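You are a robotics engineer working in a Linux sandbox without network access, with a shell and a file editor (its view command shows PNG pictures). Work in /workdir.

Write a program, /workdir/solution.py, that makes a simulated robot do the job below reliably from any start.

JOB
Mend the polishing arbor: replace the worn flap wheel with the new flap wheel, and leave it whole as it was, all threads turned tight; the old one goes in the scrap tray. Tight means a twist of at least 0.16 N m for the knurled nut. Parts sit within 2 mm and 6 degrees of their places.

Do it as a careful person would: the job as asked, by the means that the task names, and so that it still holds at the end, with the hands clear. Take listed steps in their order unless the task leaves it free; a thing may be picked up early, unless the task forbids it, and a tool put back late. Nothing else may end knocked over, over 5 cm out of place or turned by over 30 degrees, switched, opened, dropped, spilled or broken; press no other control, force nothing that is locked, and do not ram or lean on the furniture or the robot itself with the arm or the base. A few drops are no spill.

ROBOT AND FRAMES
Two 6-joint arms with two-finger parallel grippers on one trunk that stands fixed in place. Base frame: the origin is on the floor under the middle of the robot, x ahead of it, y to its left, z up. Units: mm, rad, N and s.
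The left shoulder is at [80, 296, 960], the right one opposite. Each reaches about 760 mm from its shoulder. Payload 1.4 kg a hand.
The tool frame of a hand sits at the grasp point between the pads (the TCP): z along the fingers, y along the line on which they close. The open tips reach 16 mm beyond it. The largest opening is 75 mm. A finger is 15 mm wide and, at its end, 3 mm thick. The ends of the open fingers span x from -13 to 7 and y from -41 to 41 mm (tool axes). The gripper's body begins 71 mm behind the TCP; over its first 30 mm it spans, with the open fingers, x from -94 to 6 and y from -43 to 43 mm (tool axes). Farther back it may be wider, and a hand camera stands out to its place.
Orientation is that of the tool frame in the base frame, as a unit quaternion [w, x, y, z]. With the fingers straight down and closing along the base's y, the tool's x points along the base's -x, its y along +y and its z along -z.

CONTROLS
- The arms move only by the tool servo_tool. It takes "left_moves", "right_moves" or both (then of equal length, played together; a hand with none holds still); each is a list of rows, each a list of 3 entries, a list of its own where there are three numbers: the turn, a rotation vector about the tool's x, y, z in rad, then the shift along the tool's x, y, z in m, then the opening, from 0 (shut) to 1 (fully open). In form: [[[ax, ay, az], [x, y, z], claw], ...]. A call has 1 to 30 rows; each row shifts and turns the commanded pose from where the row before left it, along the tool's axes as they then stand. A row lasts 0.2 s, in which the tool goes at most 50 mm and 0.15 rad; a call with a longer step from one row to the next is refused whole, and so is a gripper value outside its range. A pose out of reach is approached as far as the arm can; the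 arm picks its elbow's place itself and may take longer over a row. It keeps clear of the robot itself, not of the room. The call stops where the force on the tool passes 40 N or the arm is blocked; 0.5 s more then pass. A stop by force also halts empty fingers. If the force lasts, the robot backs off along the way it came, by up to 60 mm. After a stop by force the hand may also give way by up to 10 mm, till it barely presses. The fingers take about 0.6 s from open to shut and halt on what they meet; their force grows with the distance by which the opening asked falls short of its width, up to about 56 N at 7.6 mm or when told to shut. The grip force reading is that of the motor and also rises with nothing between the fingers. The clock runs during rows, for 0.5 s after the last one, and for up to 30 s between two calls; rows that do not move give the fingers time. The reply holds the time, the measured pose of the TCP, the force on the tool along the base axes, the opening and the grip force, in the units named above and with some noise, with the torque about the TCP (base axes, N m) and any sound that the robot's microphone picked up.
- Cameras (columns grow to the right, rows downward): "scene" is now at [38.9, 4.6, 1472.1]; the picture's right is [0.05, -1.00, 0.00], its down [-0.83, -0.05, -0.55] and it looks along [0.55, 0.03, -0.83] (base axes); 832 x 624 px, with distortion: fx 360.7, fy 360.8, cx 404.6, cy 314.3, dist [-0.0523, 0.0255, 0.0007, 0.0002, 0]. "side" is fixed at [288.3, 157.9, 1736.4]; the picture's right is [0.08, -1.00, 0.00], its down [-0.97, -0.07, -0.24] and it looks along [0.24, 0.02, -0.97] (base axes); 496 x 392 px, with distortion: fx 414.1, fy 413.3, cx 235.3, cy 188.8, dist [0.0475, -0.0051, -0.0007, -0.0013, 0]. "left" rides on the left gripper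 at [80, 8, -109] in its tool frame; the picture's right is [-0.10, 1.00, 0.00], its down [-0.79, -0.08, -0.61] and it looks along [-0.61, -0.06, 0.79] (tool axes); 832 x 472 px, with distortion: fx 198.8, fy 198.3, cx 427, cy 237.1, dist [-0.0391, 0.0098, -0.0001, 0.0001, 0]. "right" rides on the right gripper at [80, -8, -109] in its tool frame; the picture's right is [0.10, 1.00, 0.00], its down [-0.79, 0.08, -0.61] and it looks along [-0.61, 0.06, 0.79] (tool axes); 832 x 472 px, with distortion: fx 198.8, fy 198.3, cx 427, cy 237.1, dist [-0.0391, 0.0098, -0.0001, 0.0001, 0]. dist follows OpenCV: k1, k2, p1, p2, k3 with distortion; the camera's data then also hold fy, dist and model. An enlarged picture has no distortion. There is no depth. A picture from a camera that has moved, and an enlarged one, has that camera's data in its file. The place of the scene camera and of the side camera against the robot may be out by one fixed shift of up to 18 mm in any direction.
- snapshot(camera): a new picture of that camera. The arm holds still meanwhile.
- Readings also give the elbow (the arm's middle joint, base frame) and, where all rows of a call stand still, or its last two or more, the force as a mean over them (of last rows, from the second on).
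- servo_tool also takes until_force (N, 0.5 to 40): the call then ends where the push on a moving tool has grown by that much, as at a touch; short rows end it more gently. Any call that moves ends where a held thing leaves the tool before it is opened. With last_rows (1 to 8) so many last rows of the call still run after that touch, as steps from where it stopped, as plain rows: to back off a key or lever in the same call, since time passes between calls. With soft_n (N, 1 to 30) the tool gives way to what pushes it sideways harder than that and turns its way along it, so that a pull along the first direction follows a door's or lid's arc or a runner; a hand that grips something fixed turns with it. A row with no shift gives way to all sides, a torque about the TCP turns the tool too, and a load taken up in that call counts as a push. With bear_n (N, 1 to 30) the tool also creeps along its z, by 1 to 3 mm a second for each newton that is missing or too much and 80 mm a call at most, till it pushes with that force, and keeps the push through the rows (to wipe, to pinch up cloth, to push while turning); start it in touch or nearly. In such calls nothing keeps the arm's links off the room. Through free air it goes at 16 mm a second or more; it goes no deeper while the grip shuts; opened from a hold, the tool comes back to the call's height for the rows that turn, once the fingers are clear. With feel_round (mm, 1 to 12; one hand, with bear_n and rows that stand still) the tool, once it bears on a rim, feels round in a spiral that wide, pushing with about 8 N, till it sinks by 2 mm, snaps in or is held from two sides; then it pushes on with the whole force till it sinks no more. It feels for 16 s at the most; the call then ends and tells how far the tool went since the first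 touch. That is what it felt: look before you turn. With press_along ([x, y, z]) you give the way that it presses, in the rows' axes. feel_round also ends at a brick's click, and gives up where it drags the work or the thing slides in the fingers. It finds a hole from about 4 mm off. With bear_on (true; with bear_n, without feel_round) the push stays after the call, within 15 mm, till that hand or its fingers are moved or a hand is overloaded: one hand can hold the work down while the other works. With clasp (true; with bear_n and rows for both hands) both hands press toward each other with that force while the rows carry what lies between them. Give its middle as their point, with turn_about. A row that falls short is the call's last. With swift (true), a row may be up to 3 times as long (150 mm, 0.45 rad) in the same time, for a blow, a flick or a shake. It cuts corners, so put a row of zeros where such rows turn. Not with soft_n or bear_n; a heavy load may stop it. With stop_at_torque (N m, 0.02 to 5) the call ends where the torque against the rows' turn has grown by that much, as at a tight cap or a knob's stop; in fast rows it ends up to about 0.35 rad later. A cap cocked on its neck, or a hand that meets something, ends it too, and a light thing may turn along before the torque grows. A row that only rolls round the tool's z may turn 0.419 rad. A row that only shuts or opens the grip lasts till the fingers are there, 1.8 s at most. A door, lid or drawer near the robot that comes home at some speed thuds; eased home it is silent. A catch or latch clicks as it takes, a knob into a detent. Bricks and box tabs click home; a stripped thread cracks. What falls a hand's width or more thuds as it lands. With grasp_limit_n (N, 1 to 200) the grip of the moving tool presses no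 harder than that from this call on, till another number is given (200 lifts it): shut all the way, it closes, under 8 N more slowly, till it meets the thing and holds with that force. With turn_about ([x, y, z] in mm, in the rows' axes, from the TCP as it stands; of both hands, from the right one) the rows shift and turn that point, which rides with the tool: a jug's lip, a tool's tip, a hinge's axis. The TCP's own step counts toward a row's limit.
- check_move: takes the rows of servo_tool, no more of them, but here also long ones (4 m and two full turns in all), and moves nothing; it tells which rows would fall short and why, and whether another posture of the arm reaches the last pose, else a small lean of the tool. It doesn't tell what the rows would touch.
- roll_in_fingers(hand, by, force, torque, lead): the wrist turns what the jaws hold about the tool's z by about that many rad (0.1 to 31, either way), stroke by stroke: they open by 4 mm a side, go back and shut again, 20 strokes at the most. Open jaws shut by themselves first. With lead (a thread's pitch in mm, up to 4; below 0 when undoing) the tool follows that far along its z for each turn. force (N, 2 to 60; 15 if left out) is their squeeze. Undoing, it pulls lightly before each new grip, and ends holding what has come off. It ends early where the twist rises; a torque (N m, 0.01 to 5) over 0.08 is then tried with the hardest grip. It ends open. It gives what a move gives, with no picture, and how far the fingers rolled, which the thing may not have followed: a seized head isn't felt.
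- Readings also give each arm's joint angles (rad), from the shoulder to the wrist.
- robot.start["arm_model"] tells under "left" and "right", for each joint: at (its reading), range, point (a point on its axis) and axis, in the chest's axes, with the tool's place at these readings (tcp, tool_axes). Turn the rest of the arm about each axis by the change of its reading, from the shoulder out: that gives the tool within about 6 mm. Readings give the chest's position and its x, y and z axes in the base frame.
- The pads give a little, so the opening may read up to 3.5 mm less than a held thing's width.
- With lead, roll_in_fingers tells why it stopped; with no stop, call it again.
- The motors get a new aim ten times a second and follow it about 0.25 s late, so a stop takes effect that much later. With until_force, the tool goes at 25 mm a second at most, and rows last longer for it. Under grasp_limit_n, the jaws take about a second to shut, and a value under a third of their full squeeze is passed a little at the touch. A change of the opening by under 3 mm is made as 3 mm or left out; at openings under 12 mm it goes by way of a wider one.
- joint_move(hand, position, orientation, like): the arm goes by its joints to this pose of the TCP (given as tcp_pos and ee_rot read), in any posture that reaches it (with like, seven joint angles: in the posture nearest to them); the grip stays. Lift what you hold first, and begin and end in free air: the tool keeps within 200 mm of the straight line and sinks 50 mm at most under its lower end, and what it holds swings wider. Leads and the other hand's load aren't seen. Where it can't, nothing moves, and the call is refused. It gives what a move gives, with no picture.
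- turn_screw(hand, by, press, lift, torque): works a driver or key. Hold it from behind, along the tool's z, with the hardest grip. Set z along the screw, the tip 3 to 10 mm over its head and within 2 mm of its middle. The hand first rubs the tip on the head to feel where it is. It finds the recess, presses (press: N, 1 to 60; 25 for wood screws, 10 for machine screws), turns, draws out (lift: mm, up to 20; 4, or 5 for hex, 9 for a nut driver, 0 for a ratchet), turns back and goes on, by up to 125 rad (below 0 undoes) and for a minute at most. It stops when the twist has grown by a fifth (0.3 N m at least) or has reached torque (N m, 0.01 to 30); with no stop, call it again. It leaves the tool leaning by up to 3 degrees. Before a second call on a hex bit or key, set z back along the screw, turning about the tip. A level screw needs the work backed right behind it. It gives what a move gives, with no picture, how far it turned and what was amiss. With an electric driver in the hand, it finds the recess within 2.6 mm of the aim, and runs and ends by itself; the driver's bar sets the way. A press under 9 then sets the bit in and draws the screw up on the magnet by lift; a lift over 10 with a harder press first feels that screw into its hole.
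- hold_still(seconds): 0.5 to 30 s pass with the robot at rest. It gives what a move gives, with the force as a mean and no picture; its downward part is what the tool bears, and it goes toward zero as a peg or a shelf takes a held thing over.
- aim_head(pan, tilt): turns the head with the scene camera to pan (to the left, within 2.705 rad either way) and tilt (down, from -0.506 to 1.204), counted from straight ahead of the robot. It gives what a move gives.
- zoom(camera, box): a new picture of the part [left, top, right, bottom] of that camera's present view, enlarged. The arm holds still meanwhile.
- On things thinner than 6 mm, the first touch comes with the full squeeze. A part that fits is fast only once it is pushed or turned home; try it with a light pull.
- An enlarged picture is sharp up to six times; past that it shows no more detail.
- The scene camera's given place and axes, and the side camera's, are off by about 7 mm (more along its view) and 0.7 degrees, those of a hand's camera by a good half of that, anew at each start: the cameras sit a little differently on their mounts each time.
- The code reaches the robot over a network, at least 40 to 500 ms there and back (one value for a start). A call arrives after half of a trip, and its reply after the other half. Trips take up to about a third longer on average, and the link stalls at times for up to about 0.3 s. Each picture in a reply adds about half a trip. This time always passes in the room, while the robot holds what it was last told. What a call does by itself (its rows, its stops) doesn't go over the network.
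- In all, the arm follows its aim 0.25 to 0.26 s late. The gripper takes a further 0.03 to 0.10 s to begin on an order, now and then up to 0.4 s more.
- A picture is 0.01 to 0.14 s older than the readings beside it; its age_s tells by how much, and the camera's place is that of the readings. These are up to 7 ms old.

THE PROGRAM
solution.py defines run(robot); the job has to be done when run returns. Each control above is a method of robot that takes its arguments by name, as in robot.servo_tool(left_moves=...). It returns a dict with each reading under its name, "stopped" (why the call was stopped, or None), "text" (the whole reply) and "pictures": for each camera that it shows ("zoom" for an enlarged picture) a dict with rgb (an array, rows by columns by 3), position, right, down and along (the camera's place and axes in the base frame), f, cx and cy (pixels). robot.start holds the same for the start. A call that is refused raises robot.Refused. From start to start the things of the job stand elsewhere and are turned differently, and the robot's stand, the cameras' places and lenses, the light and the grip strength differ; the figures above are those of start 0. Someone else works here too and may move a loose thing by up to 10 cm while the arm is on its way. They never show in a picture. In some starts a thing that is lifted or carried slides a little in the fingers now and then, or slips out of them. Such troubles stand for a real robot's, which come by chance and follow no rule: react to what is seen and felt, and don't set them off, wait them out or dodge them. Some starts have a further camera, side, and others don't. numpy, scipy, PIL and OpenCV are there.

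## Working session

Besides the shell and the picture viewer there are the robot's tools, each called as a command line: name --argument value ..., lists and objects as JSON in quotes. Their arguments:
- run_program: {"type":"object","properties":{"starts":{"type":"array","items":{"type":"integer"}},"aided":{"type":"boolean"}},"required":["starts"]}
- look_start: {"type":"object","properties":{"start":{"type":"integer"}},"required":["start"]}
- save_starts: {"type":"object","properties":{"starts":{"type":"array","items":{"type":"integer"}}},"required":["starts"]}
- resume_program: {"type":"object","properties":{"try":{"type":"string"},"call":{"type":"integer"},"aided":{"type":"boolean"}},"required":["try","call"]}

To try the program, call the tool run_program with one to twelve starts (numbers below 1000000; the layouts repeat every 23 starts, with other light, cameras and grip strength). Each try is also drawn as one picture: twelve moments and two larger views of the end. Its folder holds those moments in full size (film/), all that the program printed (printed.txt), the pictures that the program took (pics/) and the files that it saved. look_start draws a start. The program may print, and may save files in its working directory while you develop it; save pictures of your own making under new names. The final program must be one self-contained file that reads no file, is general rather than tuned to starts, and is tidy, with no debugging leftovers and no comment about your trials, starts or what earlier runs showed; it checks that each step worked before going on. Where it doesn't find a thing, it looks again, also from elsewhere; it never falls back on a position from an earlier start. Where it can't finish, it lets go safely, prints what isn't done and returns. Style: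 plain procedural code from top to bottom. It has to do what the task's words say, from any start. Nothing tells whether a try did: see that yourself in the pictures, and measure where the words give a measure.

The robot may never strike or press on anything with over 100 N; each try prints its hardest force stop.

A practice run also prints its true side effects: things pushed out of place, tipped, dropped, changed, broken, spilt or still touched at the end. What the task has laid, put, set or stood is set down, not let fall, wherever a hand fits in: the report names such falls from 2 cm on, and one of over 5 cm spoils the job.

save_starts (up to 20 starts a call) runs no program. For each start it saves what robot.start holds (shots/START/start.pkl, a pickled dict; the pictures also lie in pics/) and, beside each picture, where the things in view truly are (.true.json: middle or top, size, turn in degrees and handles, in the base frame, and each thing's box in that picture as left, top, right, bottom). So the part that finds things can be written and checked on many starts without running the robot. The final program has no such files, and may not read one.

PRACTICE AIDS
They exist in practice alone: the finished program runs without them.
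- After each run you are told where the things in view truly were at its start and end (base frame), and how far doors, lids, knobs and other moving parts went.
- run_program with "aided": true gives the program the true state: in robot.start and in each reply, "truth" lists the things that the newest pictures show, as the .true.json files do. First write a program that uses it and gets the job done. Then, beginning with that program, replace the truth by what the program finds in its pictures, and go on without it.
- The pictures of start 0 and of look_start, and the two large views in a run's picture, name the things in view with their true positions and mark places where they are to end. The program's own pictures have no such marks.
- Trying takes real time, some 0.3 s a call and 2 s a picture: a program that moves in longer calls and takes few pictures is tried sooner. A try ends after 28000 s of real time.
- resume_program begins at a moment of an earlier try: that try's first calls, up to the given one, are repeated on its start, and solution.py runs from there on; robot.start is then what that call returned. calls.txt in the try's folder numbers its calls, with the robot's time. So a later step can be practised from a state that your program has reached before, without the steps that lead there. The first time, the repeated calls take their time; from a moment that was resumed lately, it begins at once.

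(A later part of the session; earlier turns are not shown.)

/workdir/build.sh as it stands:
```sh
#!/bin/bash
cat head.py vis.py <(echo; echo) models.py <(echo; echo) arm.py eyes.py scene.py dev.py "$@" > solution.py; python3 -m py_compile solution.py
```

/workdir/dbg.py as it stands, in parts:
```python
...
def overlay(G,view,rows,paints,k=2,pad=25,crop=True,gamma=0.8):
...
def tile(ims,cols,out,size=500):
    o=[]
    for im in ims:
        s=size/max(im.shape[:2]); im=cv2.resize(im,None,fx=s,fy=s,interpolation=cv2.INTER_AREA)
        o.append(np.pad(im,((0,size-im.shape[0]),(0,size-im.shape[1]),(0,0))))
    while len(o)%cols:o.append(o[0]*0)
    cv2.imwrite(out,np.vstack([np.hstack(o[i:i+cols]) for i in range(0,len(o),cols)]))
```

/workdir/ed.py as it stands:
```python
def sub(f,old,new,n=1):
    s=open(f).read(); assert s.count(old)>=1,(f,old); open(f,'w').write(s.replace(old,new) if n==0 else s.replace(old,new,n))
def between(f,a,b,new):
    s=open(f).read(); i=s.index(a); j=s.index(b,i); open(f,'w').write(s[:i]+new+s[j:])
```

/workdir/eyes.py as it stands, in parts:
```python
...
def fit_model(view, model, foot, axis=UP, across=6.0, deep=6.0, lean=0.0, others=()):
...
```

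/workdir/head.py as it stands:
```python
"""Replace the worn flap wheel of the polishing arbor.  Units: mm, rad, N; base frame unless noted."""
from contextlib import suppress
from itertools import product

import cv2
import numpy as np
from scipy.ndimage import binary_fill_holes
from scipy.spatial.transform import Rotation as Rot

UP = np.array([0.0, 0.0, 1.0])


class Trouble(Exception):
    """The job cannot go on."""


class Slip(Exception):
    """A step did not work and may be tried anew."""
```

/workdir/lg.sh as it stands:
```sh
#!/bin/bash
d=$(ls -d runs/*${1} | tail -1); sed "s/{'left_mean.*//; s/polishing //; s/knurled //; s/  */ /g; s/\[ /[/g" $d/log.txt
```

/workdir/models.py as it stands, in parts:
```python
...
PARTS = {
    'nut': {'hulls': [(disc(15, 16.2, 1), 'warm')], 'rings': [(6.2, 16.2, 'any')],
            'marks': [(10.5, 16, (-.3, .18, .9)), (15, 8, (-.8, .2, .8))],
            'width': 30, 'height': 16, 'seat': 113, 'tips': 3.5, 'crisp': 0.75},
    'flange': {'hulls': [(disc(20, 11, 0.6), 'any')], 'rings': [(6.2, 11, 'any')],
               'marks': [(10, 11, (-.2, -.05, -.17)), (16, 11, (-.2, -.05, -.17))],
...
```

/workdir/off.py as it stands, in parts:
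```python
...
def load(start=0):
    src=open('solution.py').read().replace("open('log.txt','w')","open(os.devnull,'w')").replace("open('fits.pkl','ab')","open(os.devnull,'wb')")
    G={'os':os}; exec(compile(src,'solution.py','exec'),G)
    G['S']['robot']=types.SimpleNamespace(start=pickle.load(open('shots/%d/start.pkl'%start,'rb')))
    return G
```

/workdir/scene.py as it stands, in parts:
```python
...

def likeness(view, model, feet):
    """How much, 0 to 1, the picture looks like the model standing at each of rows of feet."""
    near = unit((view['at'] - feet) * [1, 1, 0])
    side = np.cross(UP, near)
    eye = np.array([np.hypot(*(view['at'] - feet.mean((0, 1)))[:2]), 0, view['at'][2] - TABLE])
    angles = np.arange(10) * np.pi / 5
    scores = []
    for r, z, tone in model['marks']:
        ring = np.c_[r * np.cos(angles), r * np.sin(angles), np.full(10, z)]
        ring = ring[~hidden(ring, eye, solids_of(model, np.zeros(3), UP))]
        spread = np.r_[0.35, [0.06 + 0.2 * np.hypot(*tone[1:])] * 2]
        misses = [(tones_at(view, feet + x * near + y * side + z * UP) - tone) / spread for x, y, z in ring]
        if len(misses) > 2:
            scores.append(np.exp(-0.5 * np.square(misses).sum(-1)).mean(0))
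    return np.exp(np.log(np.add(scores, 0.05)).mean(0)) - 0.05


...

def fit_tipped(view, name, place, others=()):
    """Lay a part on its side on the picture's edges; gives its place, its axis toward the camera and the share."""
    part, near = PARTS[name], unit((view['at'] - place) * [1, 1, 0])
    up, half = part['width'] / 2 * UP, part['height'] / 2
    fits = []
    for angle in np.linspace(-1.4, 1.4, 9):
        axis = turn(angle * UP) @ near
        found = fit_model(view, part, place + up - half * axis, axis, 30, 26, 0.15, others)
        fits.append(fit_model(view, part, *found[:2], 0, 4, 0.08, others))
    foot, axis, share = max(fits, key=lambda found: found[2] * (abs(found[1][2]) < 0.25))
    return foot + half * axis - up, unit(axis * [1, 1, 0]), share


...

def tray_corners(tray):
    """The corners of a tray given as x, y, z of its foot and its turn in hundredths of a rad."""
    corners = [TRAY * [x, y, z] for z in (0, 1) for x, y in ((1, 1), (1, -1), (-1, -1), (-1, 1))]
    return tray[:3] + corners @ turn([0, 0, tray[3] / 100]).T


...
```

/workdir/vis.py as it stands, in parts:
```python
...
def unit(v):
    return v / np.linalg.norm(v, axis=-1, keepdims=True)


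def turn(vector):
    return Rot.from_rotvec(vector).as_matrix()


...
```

View /workdir/v/a.png

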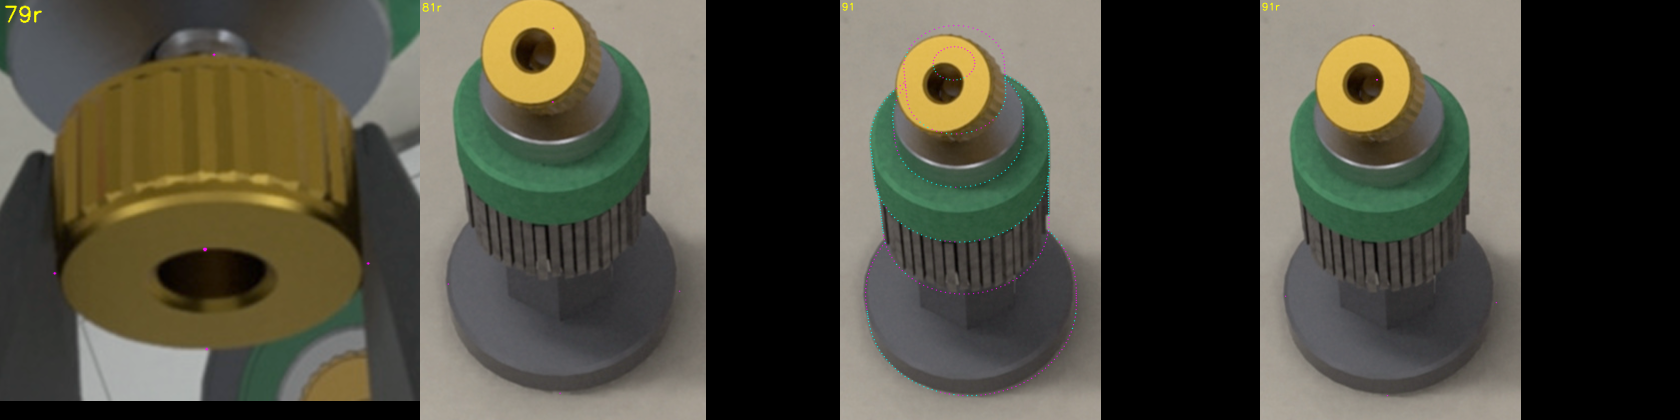

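```bash
cd /workdir && ./lg.sh 032_start212 | awk '/TAKE worn/{p=1} p' | grep -v '^candidate\|^spot \[\|fit#\|left \[' | head -70 | cut -c1-220
```

```text
TAKE worn wheel t 345.2
 . 346.2 l [462.4 279.8 824.3] lag [-4.4 -0.1 -6.9] [0.1 1. -0.1] w 73.7 F [1.4 -1. -2.1] M [-0.03 -0.03 0. ] 
 . 349.3 l [336.4 150.4 923.1] lag [0.6 0.4 1.5] [-0.1 0.2 -0.1] w 73.7 F [3.1 0.7 1.4] M [0.01 0.08 -0.03] 
sight [3. -3. 0.] 0.752
arbor [367.13 132.61 741.38] skew [0.97 0.79 -0. ]
 . 352.6 l [361.8 134.4 845.2] lag [0.8 -0.7 6.5] [-0.5 -0.5 -0.4] w 73.7 F [-0.4 0.2 2.3] M [0.02 0.11 -0.04] 
arbor [365.81 132.14 740.37] skew [0.93 0.5 -0. ]
 . 354.4 l [360.6 135. 815.3] lag [1. -0.8 5.3] [-0.3 -0.5 -0.4] w 73.7 F [1. -0.3 1.3] M [0.03 0.07 0. ] 
 . 357.3 l [362.8 134.8 816.2] lag [-1.1 1.4 -0.8] [0.1 0.2 0. ] w 73.7 F [1.3 -1.2 0.1] M [0.04 0.02 0.01] 
 . 358.8 l [362.3 134.1 816.3] lag [-1.6 0.7 -0.7] [0.2 0.2 0. ] w 54.8 F [1.1 -0.4 -0.6] M [-0.04 0. 0.01] 
held worn wheel [5.04 -0.8 23.44] [-0.43 0.01 -0.9 ] 0.566
 . 360.5 l [362.7 134.4 827.3] lag [-4.9 3.7 -6.2] [0.6 1. 0. ] w 54.8 F [0. 0. -4.1] M [-0.01 -0.03 -0.01] 
 . 363.6 l [362. 134.3 906.5] lag [-3.2 3.8 -7.4] [0.8 0.8 0.1] w 54.8 F [1.6 1.2 -3.9] M [-0.02 -0.09 -0.03] 
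held worn wheel [4.95 -0.01 23.46] [-0.43 -0.01 -0.9 ] 0.538
 . 368.3 l [272.2 59.1 814.8] lag [2.4 1.1 5.1] [0.1 -0.5 0.6] w 54.8 F [0.3 -0.5 0.8] M [0.09 0.07 0.06] 
held worn wheel [5.1 -0.8 23.3] [-0.43 0.01 -0.9 ] 0.592
 . 370.3 l [271.1 58.7 774.6] lag [0.8 -1. 4.9] [-0.4 -0.2 -0.1] w 54.8 F [0.8 0.5 1.4] M [0.01 0.05 -0.04] 
 . 371.6 l [271.6 59.2 764.2] lag [0.1 -1.4 12.1] [-0.1 -0.1 0.2] w 54.8 F [-2.5 2.5 10.4] M [0.25 0.14 -0.07] 
 . 372.6 l [270.4 60.2 764.8] lag [-2.5 2.2 -0.3] [0.1 0.2 -0.1] w 54.8 F [-1.1 0.5 -0.5] M [-0.02 -0.05 -0.02] 
 . 373.7 l [271. 59.6 765.4] lag [-1.9 1.6 0.3] [0.2 0.3 -0.1] w 73.7 F [-1.2 1. -0.6] M [-0.04 -0.01 -0.02] 
 . 375.4 l [272.8 58.2 828.5] lag [-2.8 2.9 -4.6] [0.6 0.6 -0.1] w 73.7 F [-0.1 1. -2.4] M [-0.06 -0.04 -0.01] 
PUT worn wheel [269.27 54.25 740.97] t 375.4
PICK right worn wheel (np.float64(1.8766906392646805), 0.44) t 375.4
 . 376.3 r [229.8 -472.1 1039. ] lag [-0.2 -0.5 0.2] [-0.1 -0.1 -0. ] w 75.1 F [-0.2 0.5 -0.4] M [-0.02 0. -0.02] 
 . 378.0 l [275. 58.4 954.6] lag [-0. 2.3 -5.7] [0.4 0.6 0.1] w 73.7 F [0.1 0.6 -2.3] M [-0.04 -0.06 -0.03] 
 . 383.1 l [231.9 469.6 1039.4] lag [0.9 -1.3 -1.4] [-0.1 -0.4 -0.8] w 73.7 F [-0.7 -2.6 -2.9] M [-0.01 -0.03 -0.05] 
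 . 384.1 l [232.2 469.3 1039.4] lag [0.3 -0.3 0. ] [-0.1 -0. -0.2] w 73.7 F [0.5 0.2 0.3] M [0. 0.01 -0.02] 
 . 389.8 r [270.8 49.9 816.6] lag [2. -2.5 2.1] [0.1 -0.5 -0.6] w 75.1 F [-2. -2.4 0.6] M [-0.06 -0.03 -0.08] 
fingers right [-5.23 0.05 7.04] 0.958
sight [-3. 0. 0.] 0.691
 . 391.9 r [270.6 58.6 795.4] lag [1.5 -3.5 2.3] [-0.1 -0.2 -0.1] w 75.1 F [-2.8 -4.3 0. ] M [-0.02 -0.03 -0.02] 
sight [-3. 3. 0.] 0.685
 . 394.0 r [268.7 53.4 760.7] lag [1.3 2.9 6.2] [0.7 -0.2 -0.2] w 75.1 F [-0.2 0.5 2.2] M [-0.05 0.07 -0.03] 
 . 396.9 r [269.3 54.9 760. ] lag [-0.2 -0.9 -2.5] [-0.2 0.1 -0.2] w 75.1 F [0.9 2.1 -1.1] M [-0.01 0.02 -0.01] 
 . 399.8 r [269.7 54.7 762. ] lag [0.1 -1.8 -2.2] [-0.4 0.1 -0.2] w 75.1 F [1.1 0.6 -0.1] M [0.01 -0.01 -0.04] 
 . 401.4 r [269.8 54.9 762.1] lag [0.2 -1.6 -2.1] [-0.4 0.1 -0.2] w 54.8 F [-0.4 0.7 -0.3] M [-0.05 -0.03 -0.02] 
held worn wheel [4.76 0.13 21.79] [-0.42 0.01 -0.91] 0.627
 . 403.5 r [269.7 55.9 815. ] lag [-2.6 -4.1 -9.4] [-1.1 0.8 0.1] w 54.8 F [-0.3 -0.5 -3.3] M [0.05 -0.02 0.02] 
 . 406.2 r [322.8 -93.4 821.1] lag [-67.8 173.6 -5.6] [1.7 1.5 41.6] w 0.0 F [0.1 0.3 -0.6] M [0.02 -0.03 0. ] stopped in row 8 (right hand): the held thing left the tool; the commanded pose is now the measured one {'sto
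SLIP worn wheel stopped in row 8 (right hand): the held thing left the tool; the commanded pose is now the measured one t 406.2
 . 407.5 r [322.7 -93.4 821.1] lag [-0.1 0. 0. ] [0. 0. 0.] w 75.1 F [-0.4 0.7 -0.3] M [0.02 -0.04 0. ] 
 . 409.2 r [323. -94.4 953.6] lag [-0.8 -1.8 -6. ] [-0.5 0.8 0.1] w 75.1 F [-0.7 -0.4 -1.3] M [0.07 -0.08 0. ] 
 . 413.4 r [230.9 -470.2 1039.7] lag [1.1 1.9 -0.3] [0.1 -0.3 0.6] w 75.1 F [-2.6 3.2 -3.5] M [-0.01 -0.02 -0.02] 
 . 414.3 r [231.1 -470.1 1039.5] lag [0.2 0.1 -0.2] [0. 0. 0.] w 75.1 F [0.3 0.6 -0.4] M [0.03 0.01 0.01] 
tray [400. -280. 740. 0.] -> [390. -264. 740. 156.] 0.845 1.0
on arbor? worn wheel 0.146
on arbor? worn wheel 0.164
on arbor? worn wheel 0.142
 . 435.2 l [230.5 470.3 1038.6] lag [-0.3 -1.1 -1.3] [0.2 0.2 0.3] w 73.7 F [0. -4.3 -2.7] M [0.08 0.02 0.11] 
on arbor? worn wheel 0.111
 . 440.5 l [229.2 468.5 1039.3] lag [-0.2 -0.2 -0.7] [-0.5 0.3 -0.5] w 73.7 F [0.6 2.5 1.6] M [-0.04 -0.02 -0.1 ] 
 . 441.4 l [229.3 468.4 1039.2] lag [0.1 -0.1 -0.1] [-0. -0. 0.1] w 73.7 F [-0.5 -0.7 0.2] M [-0.02 0. -0.01] 
 . 443.9 r [230.2 -470.6 1038.3] lag [-0.6 0.7 -1.6] [-0.5 0.4 -0. ] w 75.1 F [-1.9 3.3 -2.9] M [-0.03 0.01 -0.06] 
on arbor? worn wheel 0.178
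 . 449.9 r [229.2 -469.1 1040.6] lag [-0.2 -0.3 0.5] [0.5 -0.1 0.1] w 75.1 F [-1.9 -0.4 -1.3] M [0.04 -0.04 0.06] 
 . 450.8 r [229.1 -469.2 1040.6] lag [-0.1 -0.1 0. ] [0. 0. 0.] w 75.1 F [-0.5 -0.7 -0.4] M [0.02 0.03 0. ] 
spot tipped [384. -524. 740.] -> [425.77 -564.83 740.12] [-0.04 1. -0. ] 0.174 0.149
spot tipped [352. -524. 740.] -> [380.65 -558.42 749.62] [-0.99 -0.14 -0. ] 0.162 0.13
spot tipped [312. -528. 740.] -> [347. -566.24 739.2 ] [-0.99 0.12 0. ] 0.17 0.134
spot tipped [392. 616. 740.] -> [403.4 626.23 779.04] [-1. -0.01 -0. ] 0.165 0.128
spot tipped [385.5 -336. 740. ] -> [387.5 -359.17 736.9 ] [-0.78 -0.62 -0. ] 0.246 0.348
spot tipped [462. -246. 740.] -> [444.45 -222.11 708.11] [-0.02 1. 0. ] 0.295 0.115
spot tipped [462. -291. 740.] -> [452.11 -324.98 706.28] [0.41 0.91 0. ] 0.188 0.147
spot tipped [417. -336. 740.] -> [404.32 -297.02 762.66] [-1. -0.01 -0. ] 0.237 0.157
spot tipped [380. -520. 740.] -> [425.8 -559.25 730.89] [0.02 1. -0. ] 0.174 0.145
spot tipped [296. -524. 740.] -> [328.99 -531.04 746.43] [-1. 0.05 0. ] 0.17 0.778
spot tipped [344. -516. 740.] -> [387.64 -539.32 737.35] [-1. -0.04 -0. ] 0.192 0.695
spot tipped [304. -24. 740.] -> [326.81 -52.87 699.58] [-0.88 0.48 0. ] 0.404 0.222
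spot tipped [381. -331.5 740. ] -> [359.37 -316.88 714.84] [-0.96 0.27 0. ] 0.21 0.094
spot tipped [412.5 -327. 740. ] -> [426.56 -308.81 734.25] [-1. -0.01 -0. ] 0.263 0.144
```

View /workdir/runs/032_start212/film.png

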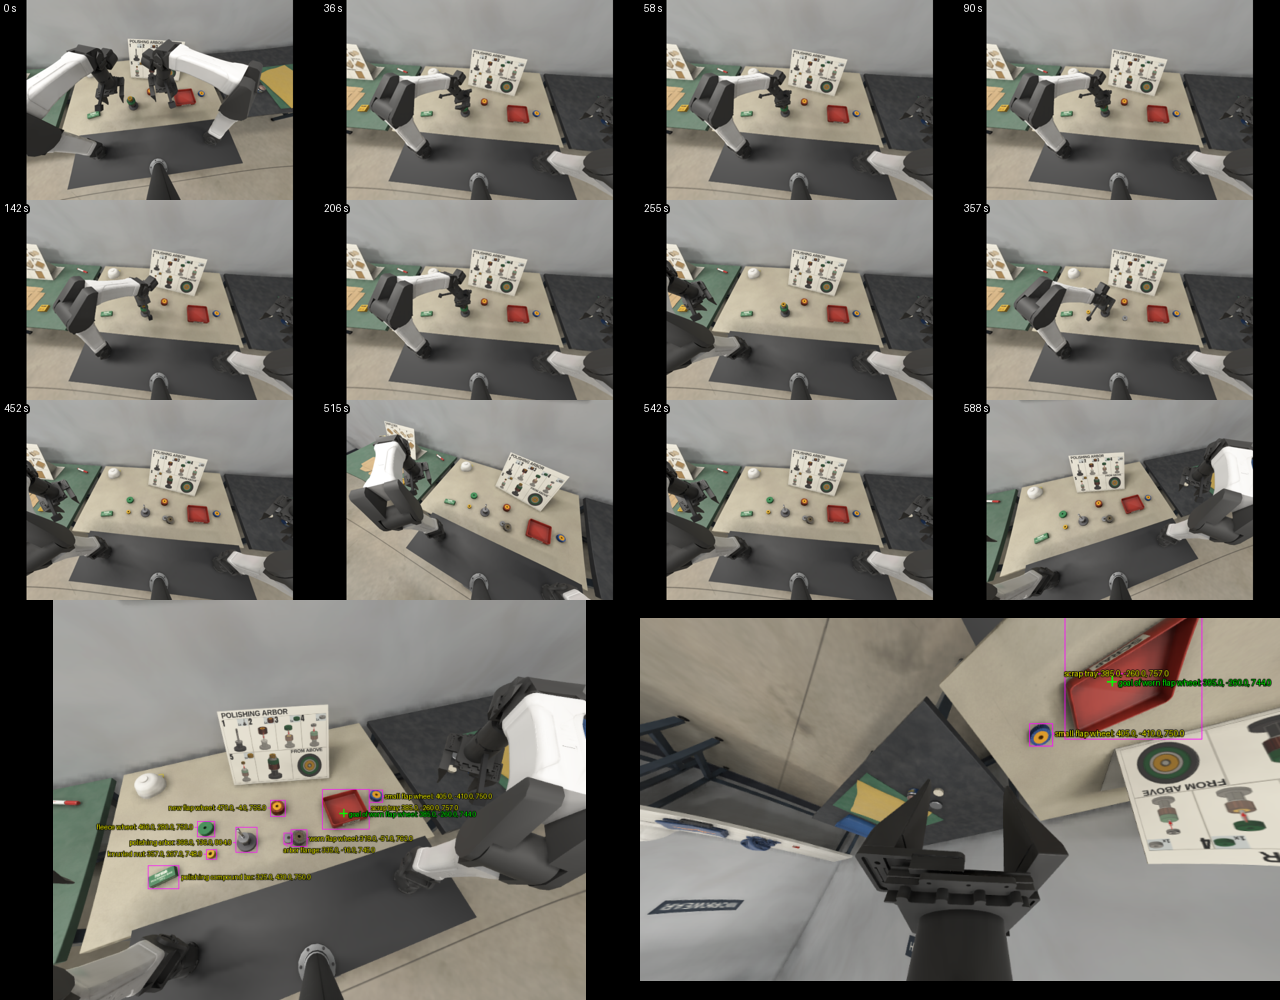

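```bash
cd /workdir && mkdir -p bak32 && cp head.py vis.py models.py arm.py eyes.py scene.py dev.py job.py bak32/ && ./lg.sh 032_start212 | awk '/SLIP worn/{p=1} p' | grep -B1 "^spot tipped\|^tipped\|^SURVEY\|^PICK\|^spot \[" | grep -v "^--" | grep -A1 "fit#" | grep -v "^--" | paste - - | grep "\[3[0-4][0-9].* -[2-7][0-9]\.\|^ fit.*tipped \[3[0-9][0-9].* -[0-9][0-9]\.\|	tipped" | cut -c1-230; cat exp7.py; cat dbg.py | head -30
```

```text
 fit#126 [320. -56. 740.] -> [316.76 -54.94 747.78] [-0. -0.] 0.482	spot [320. -56. 740.] -> [316.76 -54.94 747.78] 0.482 0.615
 fit#127 [296. -80. 740.] -> [308.74 -75.17 731.44] [0. 0.] 0.196	spot [296. -80. 740.] -> [308.74 -75.17 731.44] 0.196 0.396
 fit#134 [320. -52. 740.] -> [317.47 -50.55 746.73] [-0. -0.] 0.484	spot [320. -52. 740.] -> [317.47 -50.55 746.73] 0.484 0.59
 fit#136 [308. -24. 740.] -> [314.21 -28.95 738.23] [-0. 0.] 0.21	spot [308. -24. 740.] -> [314.21 -28.95 738.23] 0.21 0.278
 fit#143 [320. -60. 740.] -> [315.03 -59.29 746.21] [-0. -0.] 0.464	spot [320. -60. 740.] -> [315.03 -59.29 746.21] 0.464 0.613
 fit#149 [308. -28. 740.] -> [320.27 -49.86 720.03] [0. -0.] 0.449	spot [308. -28. 740.] -> [320.27 -49.86 720.03] 0.449 0.416
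 fit#379 [334.63 -41.81 726.8 ] -> [334.76 -41.83 726.5 ] [-24.06 -51.94] 0.384	spot tipped [304. -24. 740.] -> [326.81 -52.87 699.58] [-0.88 0.48 0. ] 0.404 0.222
 fit#505 [325.95 -38.54 751.51] -> [325.95 -38.58 751.5 ] [-19.08 -54. ] 0.259	spot tipped [284. -64. 740.] -> [307.95 -57.82 742.49] [-1. 0.09 0. ] 0.5 0.125
 fit#523 [333.57 -33.36 729.21] -> [333.83 -33.39 728.93] [-14.44 -55.4 ] 0.348	spot tipped [300. -36. 740.] -> [312.92 -58.77 734.88] [-1. -0. -0.] 0.5 0.124
 fit#613 [336.57 6.78 766.8 ] -> [336.75 6.32 766.44] [-56.22 -10.98] 0.388	spot tipped [312. 16. 740.] -> [315.03 -31.51 714.95] [-0.18 0.98 -0. ] 0.421 0.734
 fit#631 [320.69 52.51 796.45] -> [320.58 52.59 796.96] [-56.64 -8.6 ] 0.304	spot tipped [288. 36. 740.] -> [305.63 -23.08 728.37] [0.89 0.46 -0. ] 0.366 0.593
 fit#667 [566.09 523.93 786.58] -> [565.64 524.14 786.49] [55.1 -14.66] 0.134	tipped [588.37 531.28 756.01] [-0.78 -0.63 0. ] 0.143
 fit#673 [320. -56. 740.] -> [316.31 -54.99 748.86] [0. 0.] 0.459	spot [320. -56. 740.] -> [316.31 -54.99 748.86] 0.459 0.625
 fit#682 [320. -48. 740.] -> [317.47 -50.59 746.62] [-0. -0.] 0.493	spot [320. -48. 740.] -> [317.47 -50.59 746.62] 0.493 0.581
 fit#683 [296. -68. 740.] -> [304.58 -70.63 743.02] [0. 0.] 0.174	spot [296. -68. 740.] -> [304.58 -70.63 743.02] 0.174 0.372
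 fit#691 [320. -60. 740.] -> [312.69 -59.07 751.73] [-0. -0.] 0.424	spot [320. -60. 740.] -> [312.69 -59.07 751.73] 0.424 0.604
 fit#697 [308. -28. 740.] -> [320.36 -51.46 718.2 ] [0. -0.] 0.484	spot [308. -28. 740.] -> [320.36 -51.46 718.2 ] 0.484 0.419
 fit#747 [334.09 -45.73 724.38] -> [334. -45.98 724.3 ] [-19.41 -53.9 ] 0.411	spot tipped [304. -32. 740.] -> [311.71 -55.71 734.42] [-0.92 0.38 0. ] 0.451 0.132
 fit#891 [338.12 -28.05 736.45] -> [338.3 -28.13 736.18] [-26.14 -50.97] 0.335	spot tipped [292. -32. 740.] -> [312.68 -47.87 737.11] [-0.94 0.35 0. ] 0.424 0.141
 fit#945 [346.76 -292.84 781.02] -> [346.51 -292.94 780.91] [-49.41 -29.01] 0.134	spot tipped [381. -331.5 740. ] -> [403.18 -352.88 730.72] [-1. -0.02 0. ] 0.21 0.344
 fit#1035 [314.66 -29.21 748.19] -> [314.73 -29.08 748.28] [-17.57 -54.5 ] 0.317	spot tipped [300. -36. 740.] -> [303.94 -60.71 746.61] [-0.08 1. -0. ] 0.464 0.172

RESUME=('022_start19',4)
def run(robot):
    S['robot']=robot; resume(); left=S['hands'][0]; rng=np.random.default_rng(1)
    names=['nut','new wheel','fleece wheel','flange']
    def look():
        rest(left); r=robot.snapshot(camera='scene'); T={t['name']:t for t in r['truth'] if 'centre' in t}
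        for n in list(S['lying']):
            t=T.get(LONG.get(n,n))
            if t: S['lying'][n]=np.r_[t['centre'][:2],TABLE]
        return T
    robot.aim_head(pan=0.3,tilt=1.0)
    look()
    for k in range(36):
        if not names: break
        name=names[k%len(names)]
        try:
            lean=lean_to_pick(left,name,S['lying'][name])
            if not lean: note('DROP',name,'unreachable'); names.remove(name); continue
            pick_up(left,name,lean)
            spot,yaw=choose_spot(left,left,0)
            high=rng.uniform(90,160); tilt=rng.uniform(0,0.3)
            pose=holding_pose(left,spot+high*UP,yaw)
            travel(left,(pose[0],turn(pose[1][:,1]*tilt)@pose[1]))
            left['held']=None; play(left,[1.0,1.0,1.0]); S['lying'][name]=spot
            t=look().get(LONG.get(name,name))
            note('DROP',name,'high %d tilt %d'%(high,np.degrees(tilt)),t and (np.round(t['centre']-spot),t['tilt']))
            if not t or 20<t['tilt']<160 or t['centre'][2]>770: 
                names.remove(name)
        except (Slip,Trouble) as e:
            note('DROP fail',name,e); left['held']=None; play(left,[1.0]); look()
import numpy as np, cv2, pickle, json, glob
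from scipy.spatial.transform import Rotation as Rot
np.set_printoptions(precision=2,suppress=True,linewidth=200)
from mont import mont
def loadpic(f):
    p=json.load(open(f[:-4]+'.json')); p['rgb']=cv2.imread(f)[...,::-1]; return p
def overlay(G,view,rows,paints,k=2,pad=25,crop=True,gamma=0.8):
    im=(255*(view['rgb'][...,::-1]/255.)**gamma).astype(np.uint8)
    im=cv2.resize(im,None,fx=k,fy=k,interpolation=cv2.INTER_CUBIC)
    off,st,n,ok=G['edge_offsets'](view,rows,paints,1.5)
    px=G['project'](view,rows[:,0])
    for p,o,s,g in zip(px,off,st,ok):
        if g: cv2.circle(im,tuple(int(v) for v in np.rint(((p+.5)*k-.5)*16)),20,(255,255,0) if abs(o)<1.3 and s>.25 else (255,0,255),-1,cv2.LINE_AA,4)
    if crop and ok.any():
        a=np.maximum(px[ok].min(0)-pad,0)*k;b=(px[ok].max(0)+pad)*k
        im=im[int(a[1]):int(b[1]),int(a[0]):int(b[0])]
    return im
def tile(ims,cols,out,size=500):
    o=[]
    for im in ims:
        s=size/max(im.shape[:2]); im=cv2.resize(im,None,fx=s,fy=s,interpolation=cv2.INTER_AREA)
        o.append(np.pad(im,((0,size-im.shape[0]),(0,size-im.shape[1]),(0,0))))
    while len(o)%cols:o.append(o[0]*0)
    cv2.imwrite(out,np.vstack([np.hstack(o[i:i+cols]) for i in range(0,len(o),cols)]))
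```

```bash
cd /workdir && cat > e2.py <<'EOF'
from ed import *
between('scene.py','def likeness(','    angles = np.arange(10)','''def likeness(view, model, feet, axis=UP):
    """How much, 0 to 1, the picture looks like the model at each of rows of feet."""
    side = unit(np.cross(axis, view['at'] - feet))
    near, sight = np.cross(side, axis), view['at'] - feet.mean((0, 1))
    eye = np.array([np.linalg.norm(np.cross(axis, sight)), 0, sight @ axis])
''')
sub('scene.py','x * near + y * side + z * UP','x * near + y * side + z * axis')
between('scene.py','def fit_tipped(','def tray_corners(','''def depth_of(name, axis):
    """How far a part reaches below its middle when its axis is this one."""
    return (PARTS[name]['height'] * abs(axis[2]) + PARTS[name]['width'] * np.hypot(*axis[:2])) / 2


def fit_tipped(view, name, middle, others=()):
    """Lay a part that may lean any way on the picture's edges.

    Gives its middle, its axis toward the camera, the share of its outline on edges and its likeness."""
    part, near = PARTS[name], unit((view['at'] - middle) * [1, 1, 0])
    half, fits = part['height'] / 2, []
    for lean, count in ((0, 1), (0.4, 6), (0.8, 12), (1.2, 16), (1.57, 18)):
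        for angle in np.arange(count) * 2 * np.pi / count:
            axis = np.cos(lean) * UP + np.sin(lean) * turn(angle * UP) @ near
            if lean < 1.5 or axis @ near > 0:
                axis = axis * np.sign(axis @ (view['at'] - middle))
                found = fit_model(view, part, middle - half * axis, axis, 30, 26, 0.15, others)
                foot, axis, share = fit_model(view, part, *found[:2], 0, 4, 0.08, others)
                fits.append((foot + half * axis, axis, share, likeness(view, part, foot[None, None], axis)[0, 0]))
    return max(fits, key=lambda found: found[2] * np.sqrt(found[3] + 0.05))


def spot_tipped(whole, name, others):
    return None


''')
EOF
python3 e2.py && ./build.sh job.py && cat > t28.py <<'EOF'
import sys,time,numpy as np,off,vf,cv2
from dbg import overlay,tile
G=off.load(); G['S']['rise']=0; G['keep']=lambda *a:0; UP=G['UP']; ims=[]
def go(run,i,name,middle=None,others=None):
    v,m,a,f=vf.fits(run)[i]; v=vf.dec(v); t=time.time()
    mid=np.array(middle if middle is not None else a[0]+0.4*G['PARTS'][name]['width']*UP,float); oth=a[-1] if others is None else others
    if 'table' not in v: v['table']=np.log(np.array([150,140,125.]))@G['TONES'].T
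    r=G['fit_tipped'](v,name,mid,oth); print(run,i,name,r[0].round(0),r[1].round(2),'lean %.0f share %.2f like %.2f'%(np.degrees(np.arccos(r[1][2])),r[2],r[3]),'%.1fs'%(time.time()-t))
    P=G['PARTS'][name]; rows,p=G['outline'](P,r[0]-P['height']/2*r[1],r[1],v,oth)[:2]; ims.append(overlay(G,v,rows,p,3))
if __name__=='__main__':
    for i in (126,134,143,149,127): go('032_start212',i,'worn wheel')
    go('032_start214',91,'nut',[480,86,872],())
    go('032_start214',91,'flange',[480,86,872],())
    go('032_start214',91,'new wheel',[480,86,880],())
    tile(ims,4,'v/a.png',330)
EOF
python3 t28.py
```

```text
032_start212 126 worn wheel [321. -53. 757.] [-0.14 -0.23  0.96] lean 16 share 0.70 like 0.70 4.1s
032_start212 134 worn wheel [322. -49. 756.] [-0.13 -0.23  0.96] lean 16 share 0.68 like 0.62 4.3s
032_start212 143 worn wheel [319. -58. 755.] [-0.13 -0.25  0.96] lean 17 share 0.73 like 0.64 4.4s
032_start212 149 worn wheel [318. -42. 746.] [-0.09 -0.27  0.96] lean 16 share 0.69 like 0.67 4.1s
032_start212 127 worn wheel [321. -54. 757.] [-0.16 -0.21  0.97] lean 15 share 0.68 like 0.70 4.3s
032_start214 91 nut [496.  92. 848.] [-0.64 -0.07  0.77] lean 40 share 0.80 like 0.53 2.6s
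032_start214 91 flange [456.  70. 889.] [ 0.46 -0.77  0.45] lean 63 share 0.48 like 0.13 2.7s
032_start214 91 new wheel [503.  87. 843.] [-0.56  0.42  0.71] lean 44 share 0.26 like 0.09 4.1s
```

View /workdir/v/a.png

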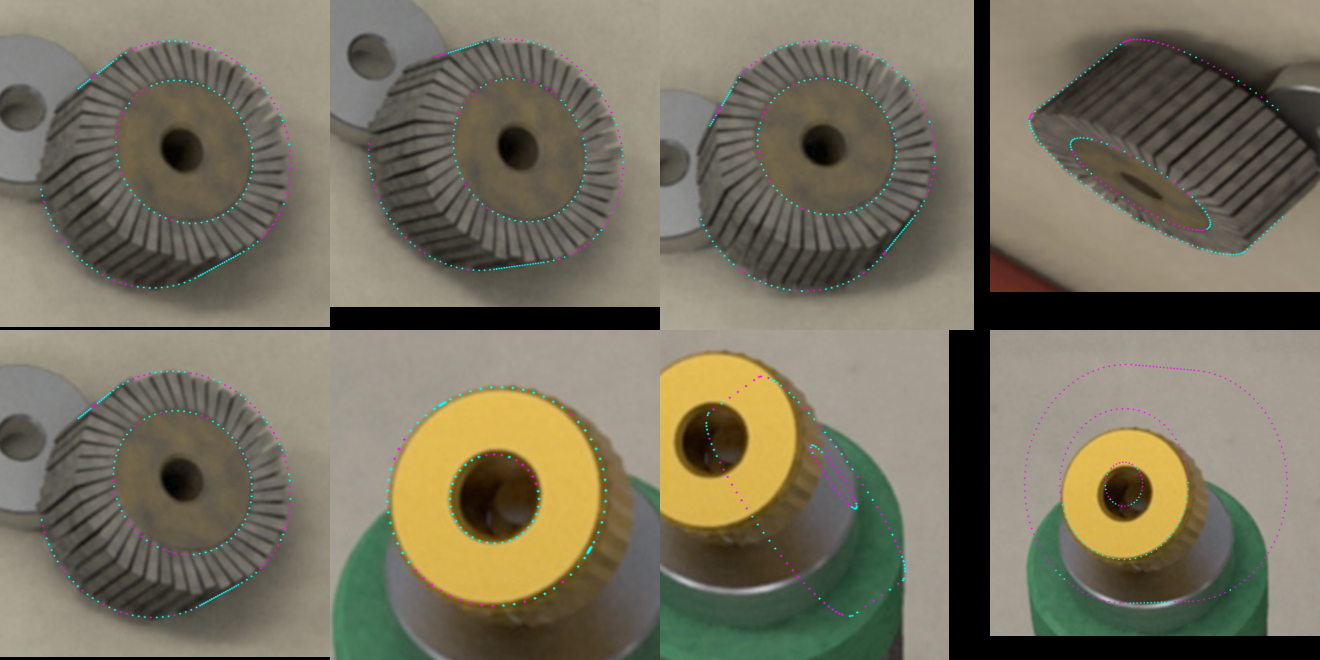

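```bash
cd /workdir && cat > e3.py <<'EOF'
from ed import *
sub('scene.py',"spread = np.r_[0.35, [0.06","spread = np.r_[0.35 + 0.4 * np.hypot(*axis[:2]), [0.06")
EOF
python3 e3.py; ./build.sh job.py; for r in 023 024 025 026 027 028 029 030; do echo == $r; ./lg.sh ${r}_start19 | grep -B1 "^spot tipped\|^tipped" | grep -v "^--" | paste - - | awk -F'\t' '{split($1,a," "); print a[1], $2}' | cut -c1-120 | awk '$2=="tipped" || $(NF-1)>0.4'; done 2>/dev/null | head -50
```

```text
== 023
== 024
fit#87 spot tipped [396. -84. 740.] -> [406.46 -89.13 710.32] [-0.52 0.85 0. ] 0.623 0.725
fit#105 tipped [397.86 -86.91 742.85] [-0.52 0.85 -0. ] 0.612
fit#123 tipped [397.33 -86.97 742.36] [-0.51 0.86 0. ] 0.631
== 025
fit#105 spot tipped [400. -84. 740.] -> [406.08 -89.06 711.01] [-0.52 0.85 0. ] 0.654 0.708
fit#123 tipped [380.16 -59.54 755.93] [-0.92 -0.38 -0. ] 0.246
== 026
fit#105 spot tipped [400. -84. 740.] -> [395.43 -85.7 733.97] [-0.52 0.86 -0. ] 0.654 0.736
fit#123 tipped [397.05 -86.79 741.73] [-0.52 0.86 0. ] 0.642
fit#141 tipped [397.3 -88.47 741.86] [-0.51 0.86 0. ] 0.619
fit#329 spot tipped [328. 32. 740.] -> [359.91 29.46 738.33] [-0.29 -0.96 0. ] 0.929 0.78
fit#347 tipped [362.27 28.27 735.5 ] [-0.32 -0.95 0. ] 0.895
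fit#365 tipped [361.86 28.75 735.57] [-0.31 -0.95 0. ] 0.837
fit#657 spot tipped [364. -32. 740.] -> [375.24 -37.21 736.96] [-0.64 -0.77 0. ] 0.917 0.649
fit#693 spot tipped [432. 228. 740.] -> [445.48 235.05 727.64] [-0.3 0.95 0. ] 0.805 0.619
fit#711 tipped [437.81 234.99 743.21] [-0.3 0.95 0. ] 0.669
fit#729 tipped [437.33 235.03 743.21] [-0.31 0.95 0. ] 0.635
fit#794 spot tipped [364. -32. 740.] -> [375.05 -37.18 737.34] [-0.64 -0.77 0. ] 0.907 0.651
fit#871 spot tipped [364. -32. 740.] -> [375.12 -37.14 737.19] [-0.64 -0.77 0. ] 0.907 0.653
== 027
== 028
== 029
== 030
fit#32 tipped [363.01 112.52 744.57] [-0.02 1. 0. ] 0.888
fit#50 tipped [361.94 111.15 744.08] [-0.02 1. -0. ] 0.86
fit#134 tipped [363.07 109.63 744.88] [-0.05 1. 0. ] 0.871
fit#152 tipped [361.37 107.26 743.98] [-0.02 1. -0. ] 0.842
```

```bash
cd /workdir && cat > t29.py <<'EOF'
from t28 import *
P=G['PARTS']
def nm(m): return [n for n,p in P.items() if p['marks'][0][2]==m['marks'][0][2]][0]
for run,i in [('024',87),('024',123),('026',329),('026',347),('026',657),('026',693),('026',729),('030',50)]:
    run+='_start19'; v,m,a,f=vf.fits(run)[i-1]; n=nm(m)
    go(run,i-1,n,a[0]+a[1]*P[n]['height']/2)
tile(ims,4,'v/a.png',330)
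EOF
python3 t29.py
```

```text
024_start19 86 new wheel [391. -85. 771.] [-0.53  0.85  0.  ] lean 90 share 0.97 like 0.71 5.2s
024_start19 122 new wheel [397. -86. 770.] [-0.51  0.86 -0.01] lean 91 share 0.95 like 0.58 11.0s
026_start19 328 fleece wheel [361.  30. 763.] [-0.29 -0.96 -0.  ] lean 90 share 0.93 like 0.83 4.4ssolution.py:573: RuntimeWarning: Mean of empty slice.
  return np.exp(np.log(np.add(scores, 0.05)).mean(0)) - 0.05
numpy/_core/_methods.py:144: RuntimeWarning: invalid value encountered in scalar divide
  ret = ret.dtype.type(ret / rcount)
Traceback (most recent call last):
  File "/workdir/t29.py", line 6, in <module>
    go(run,i-1,n,a[0]+a[1]*P[n]['height']/2)
    ~~^^^^^^^^^^^^^^^^^^^^^^^^^^^^^^^^^^^^^^
  File "/workdir/t28.py", line 8, in go
    r=G['fit_tipped'](v,name,mid,oth); print(run,i,name,r[0].round(0),r[1].round(2),'lean %.0f share %.2f like %.2f'%(np.degrees(np.arccos(r[1][2])),r[2],r[3]),'%.1fs'%(time.time()-t))
  File "solution.py", line 647, in fit_tipped
    fits.append((foot + half * axis, axis, share, likeness(view, part, foot[None, None], axis)[0, 0]))
                                                  ~~~~~~~~~~~~~~~~~~~~~~~~~~~~~~~~~~~~~~~~~~~~^^^^^^
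IndexError: invalid index to scalar variable.
```

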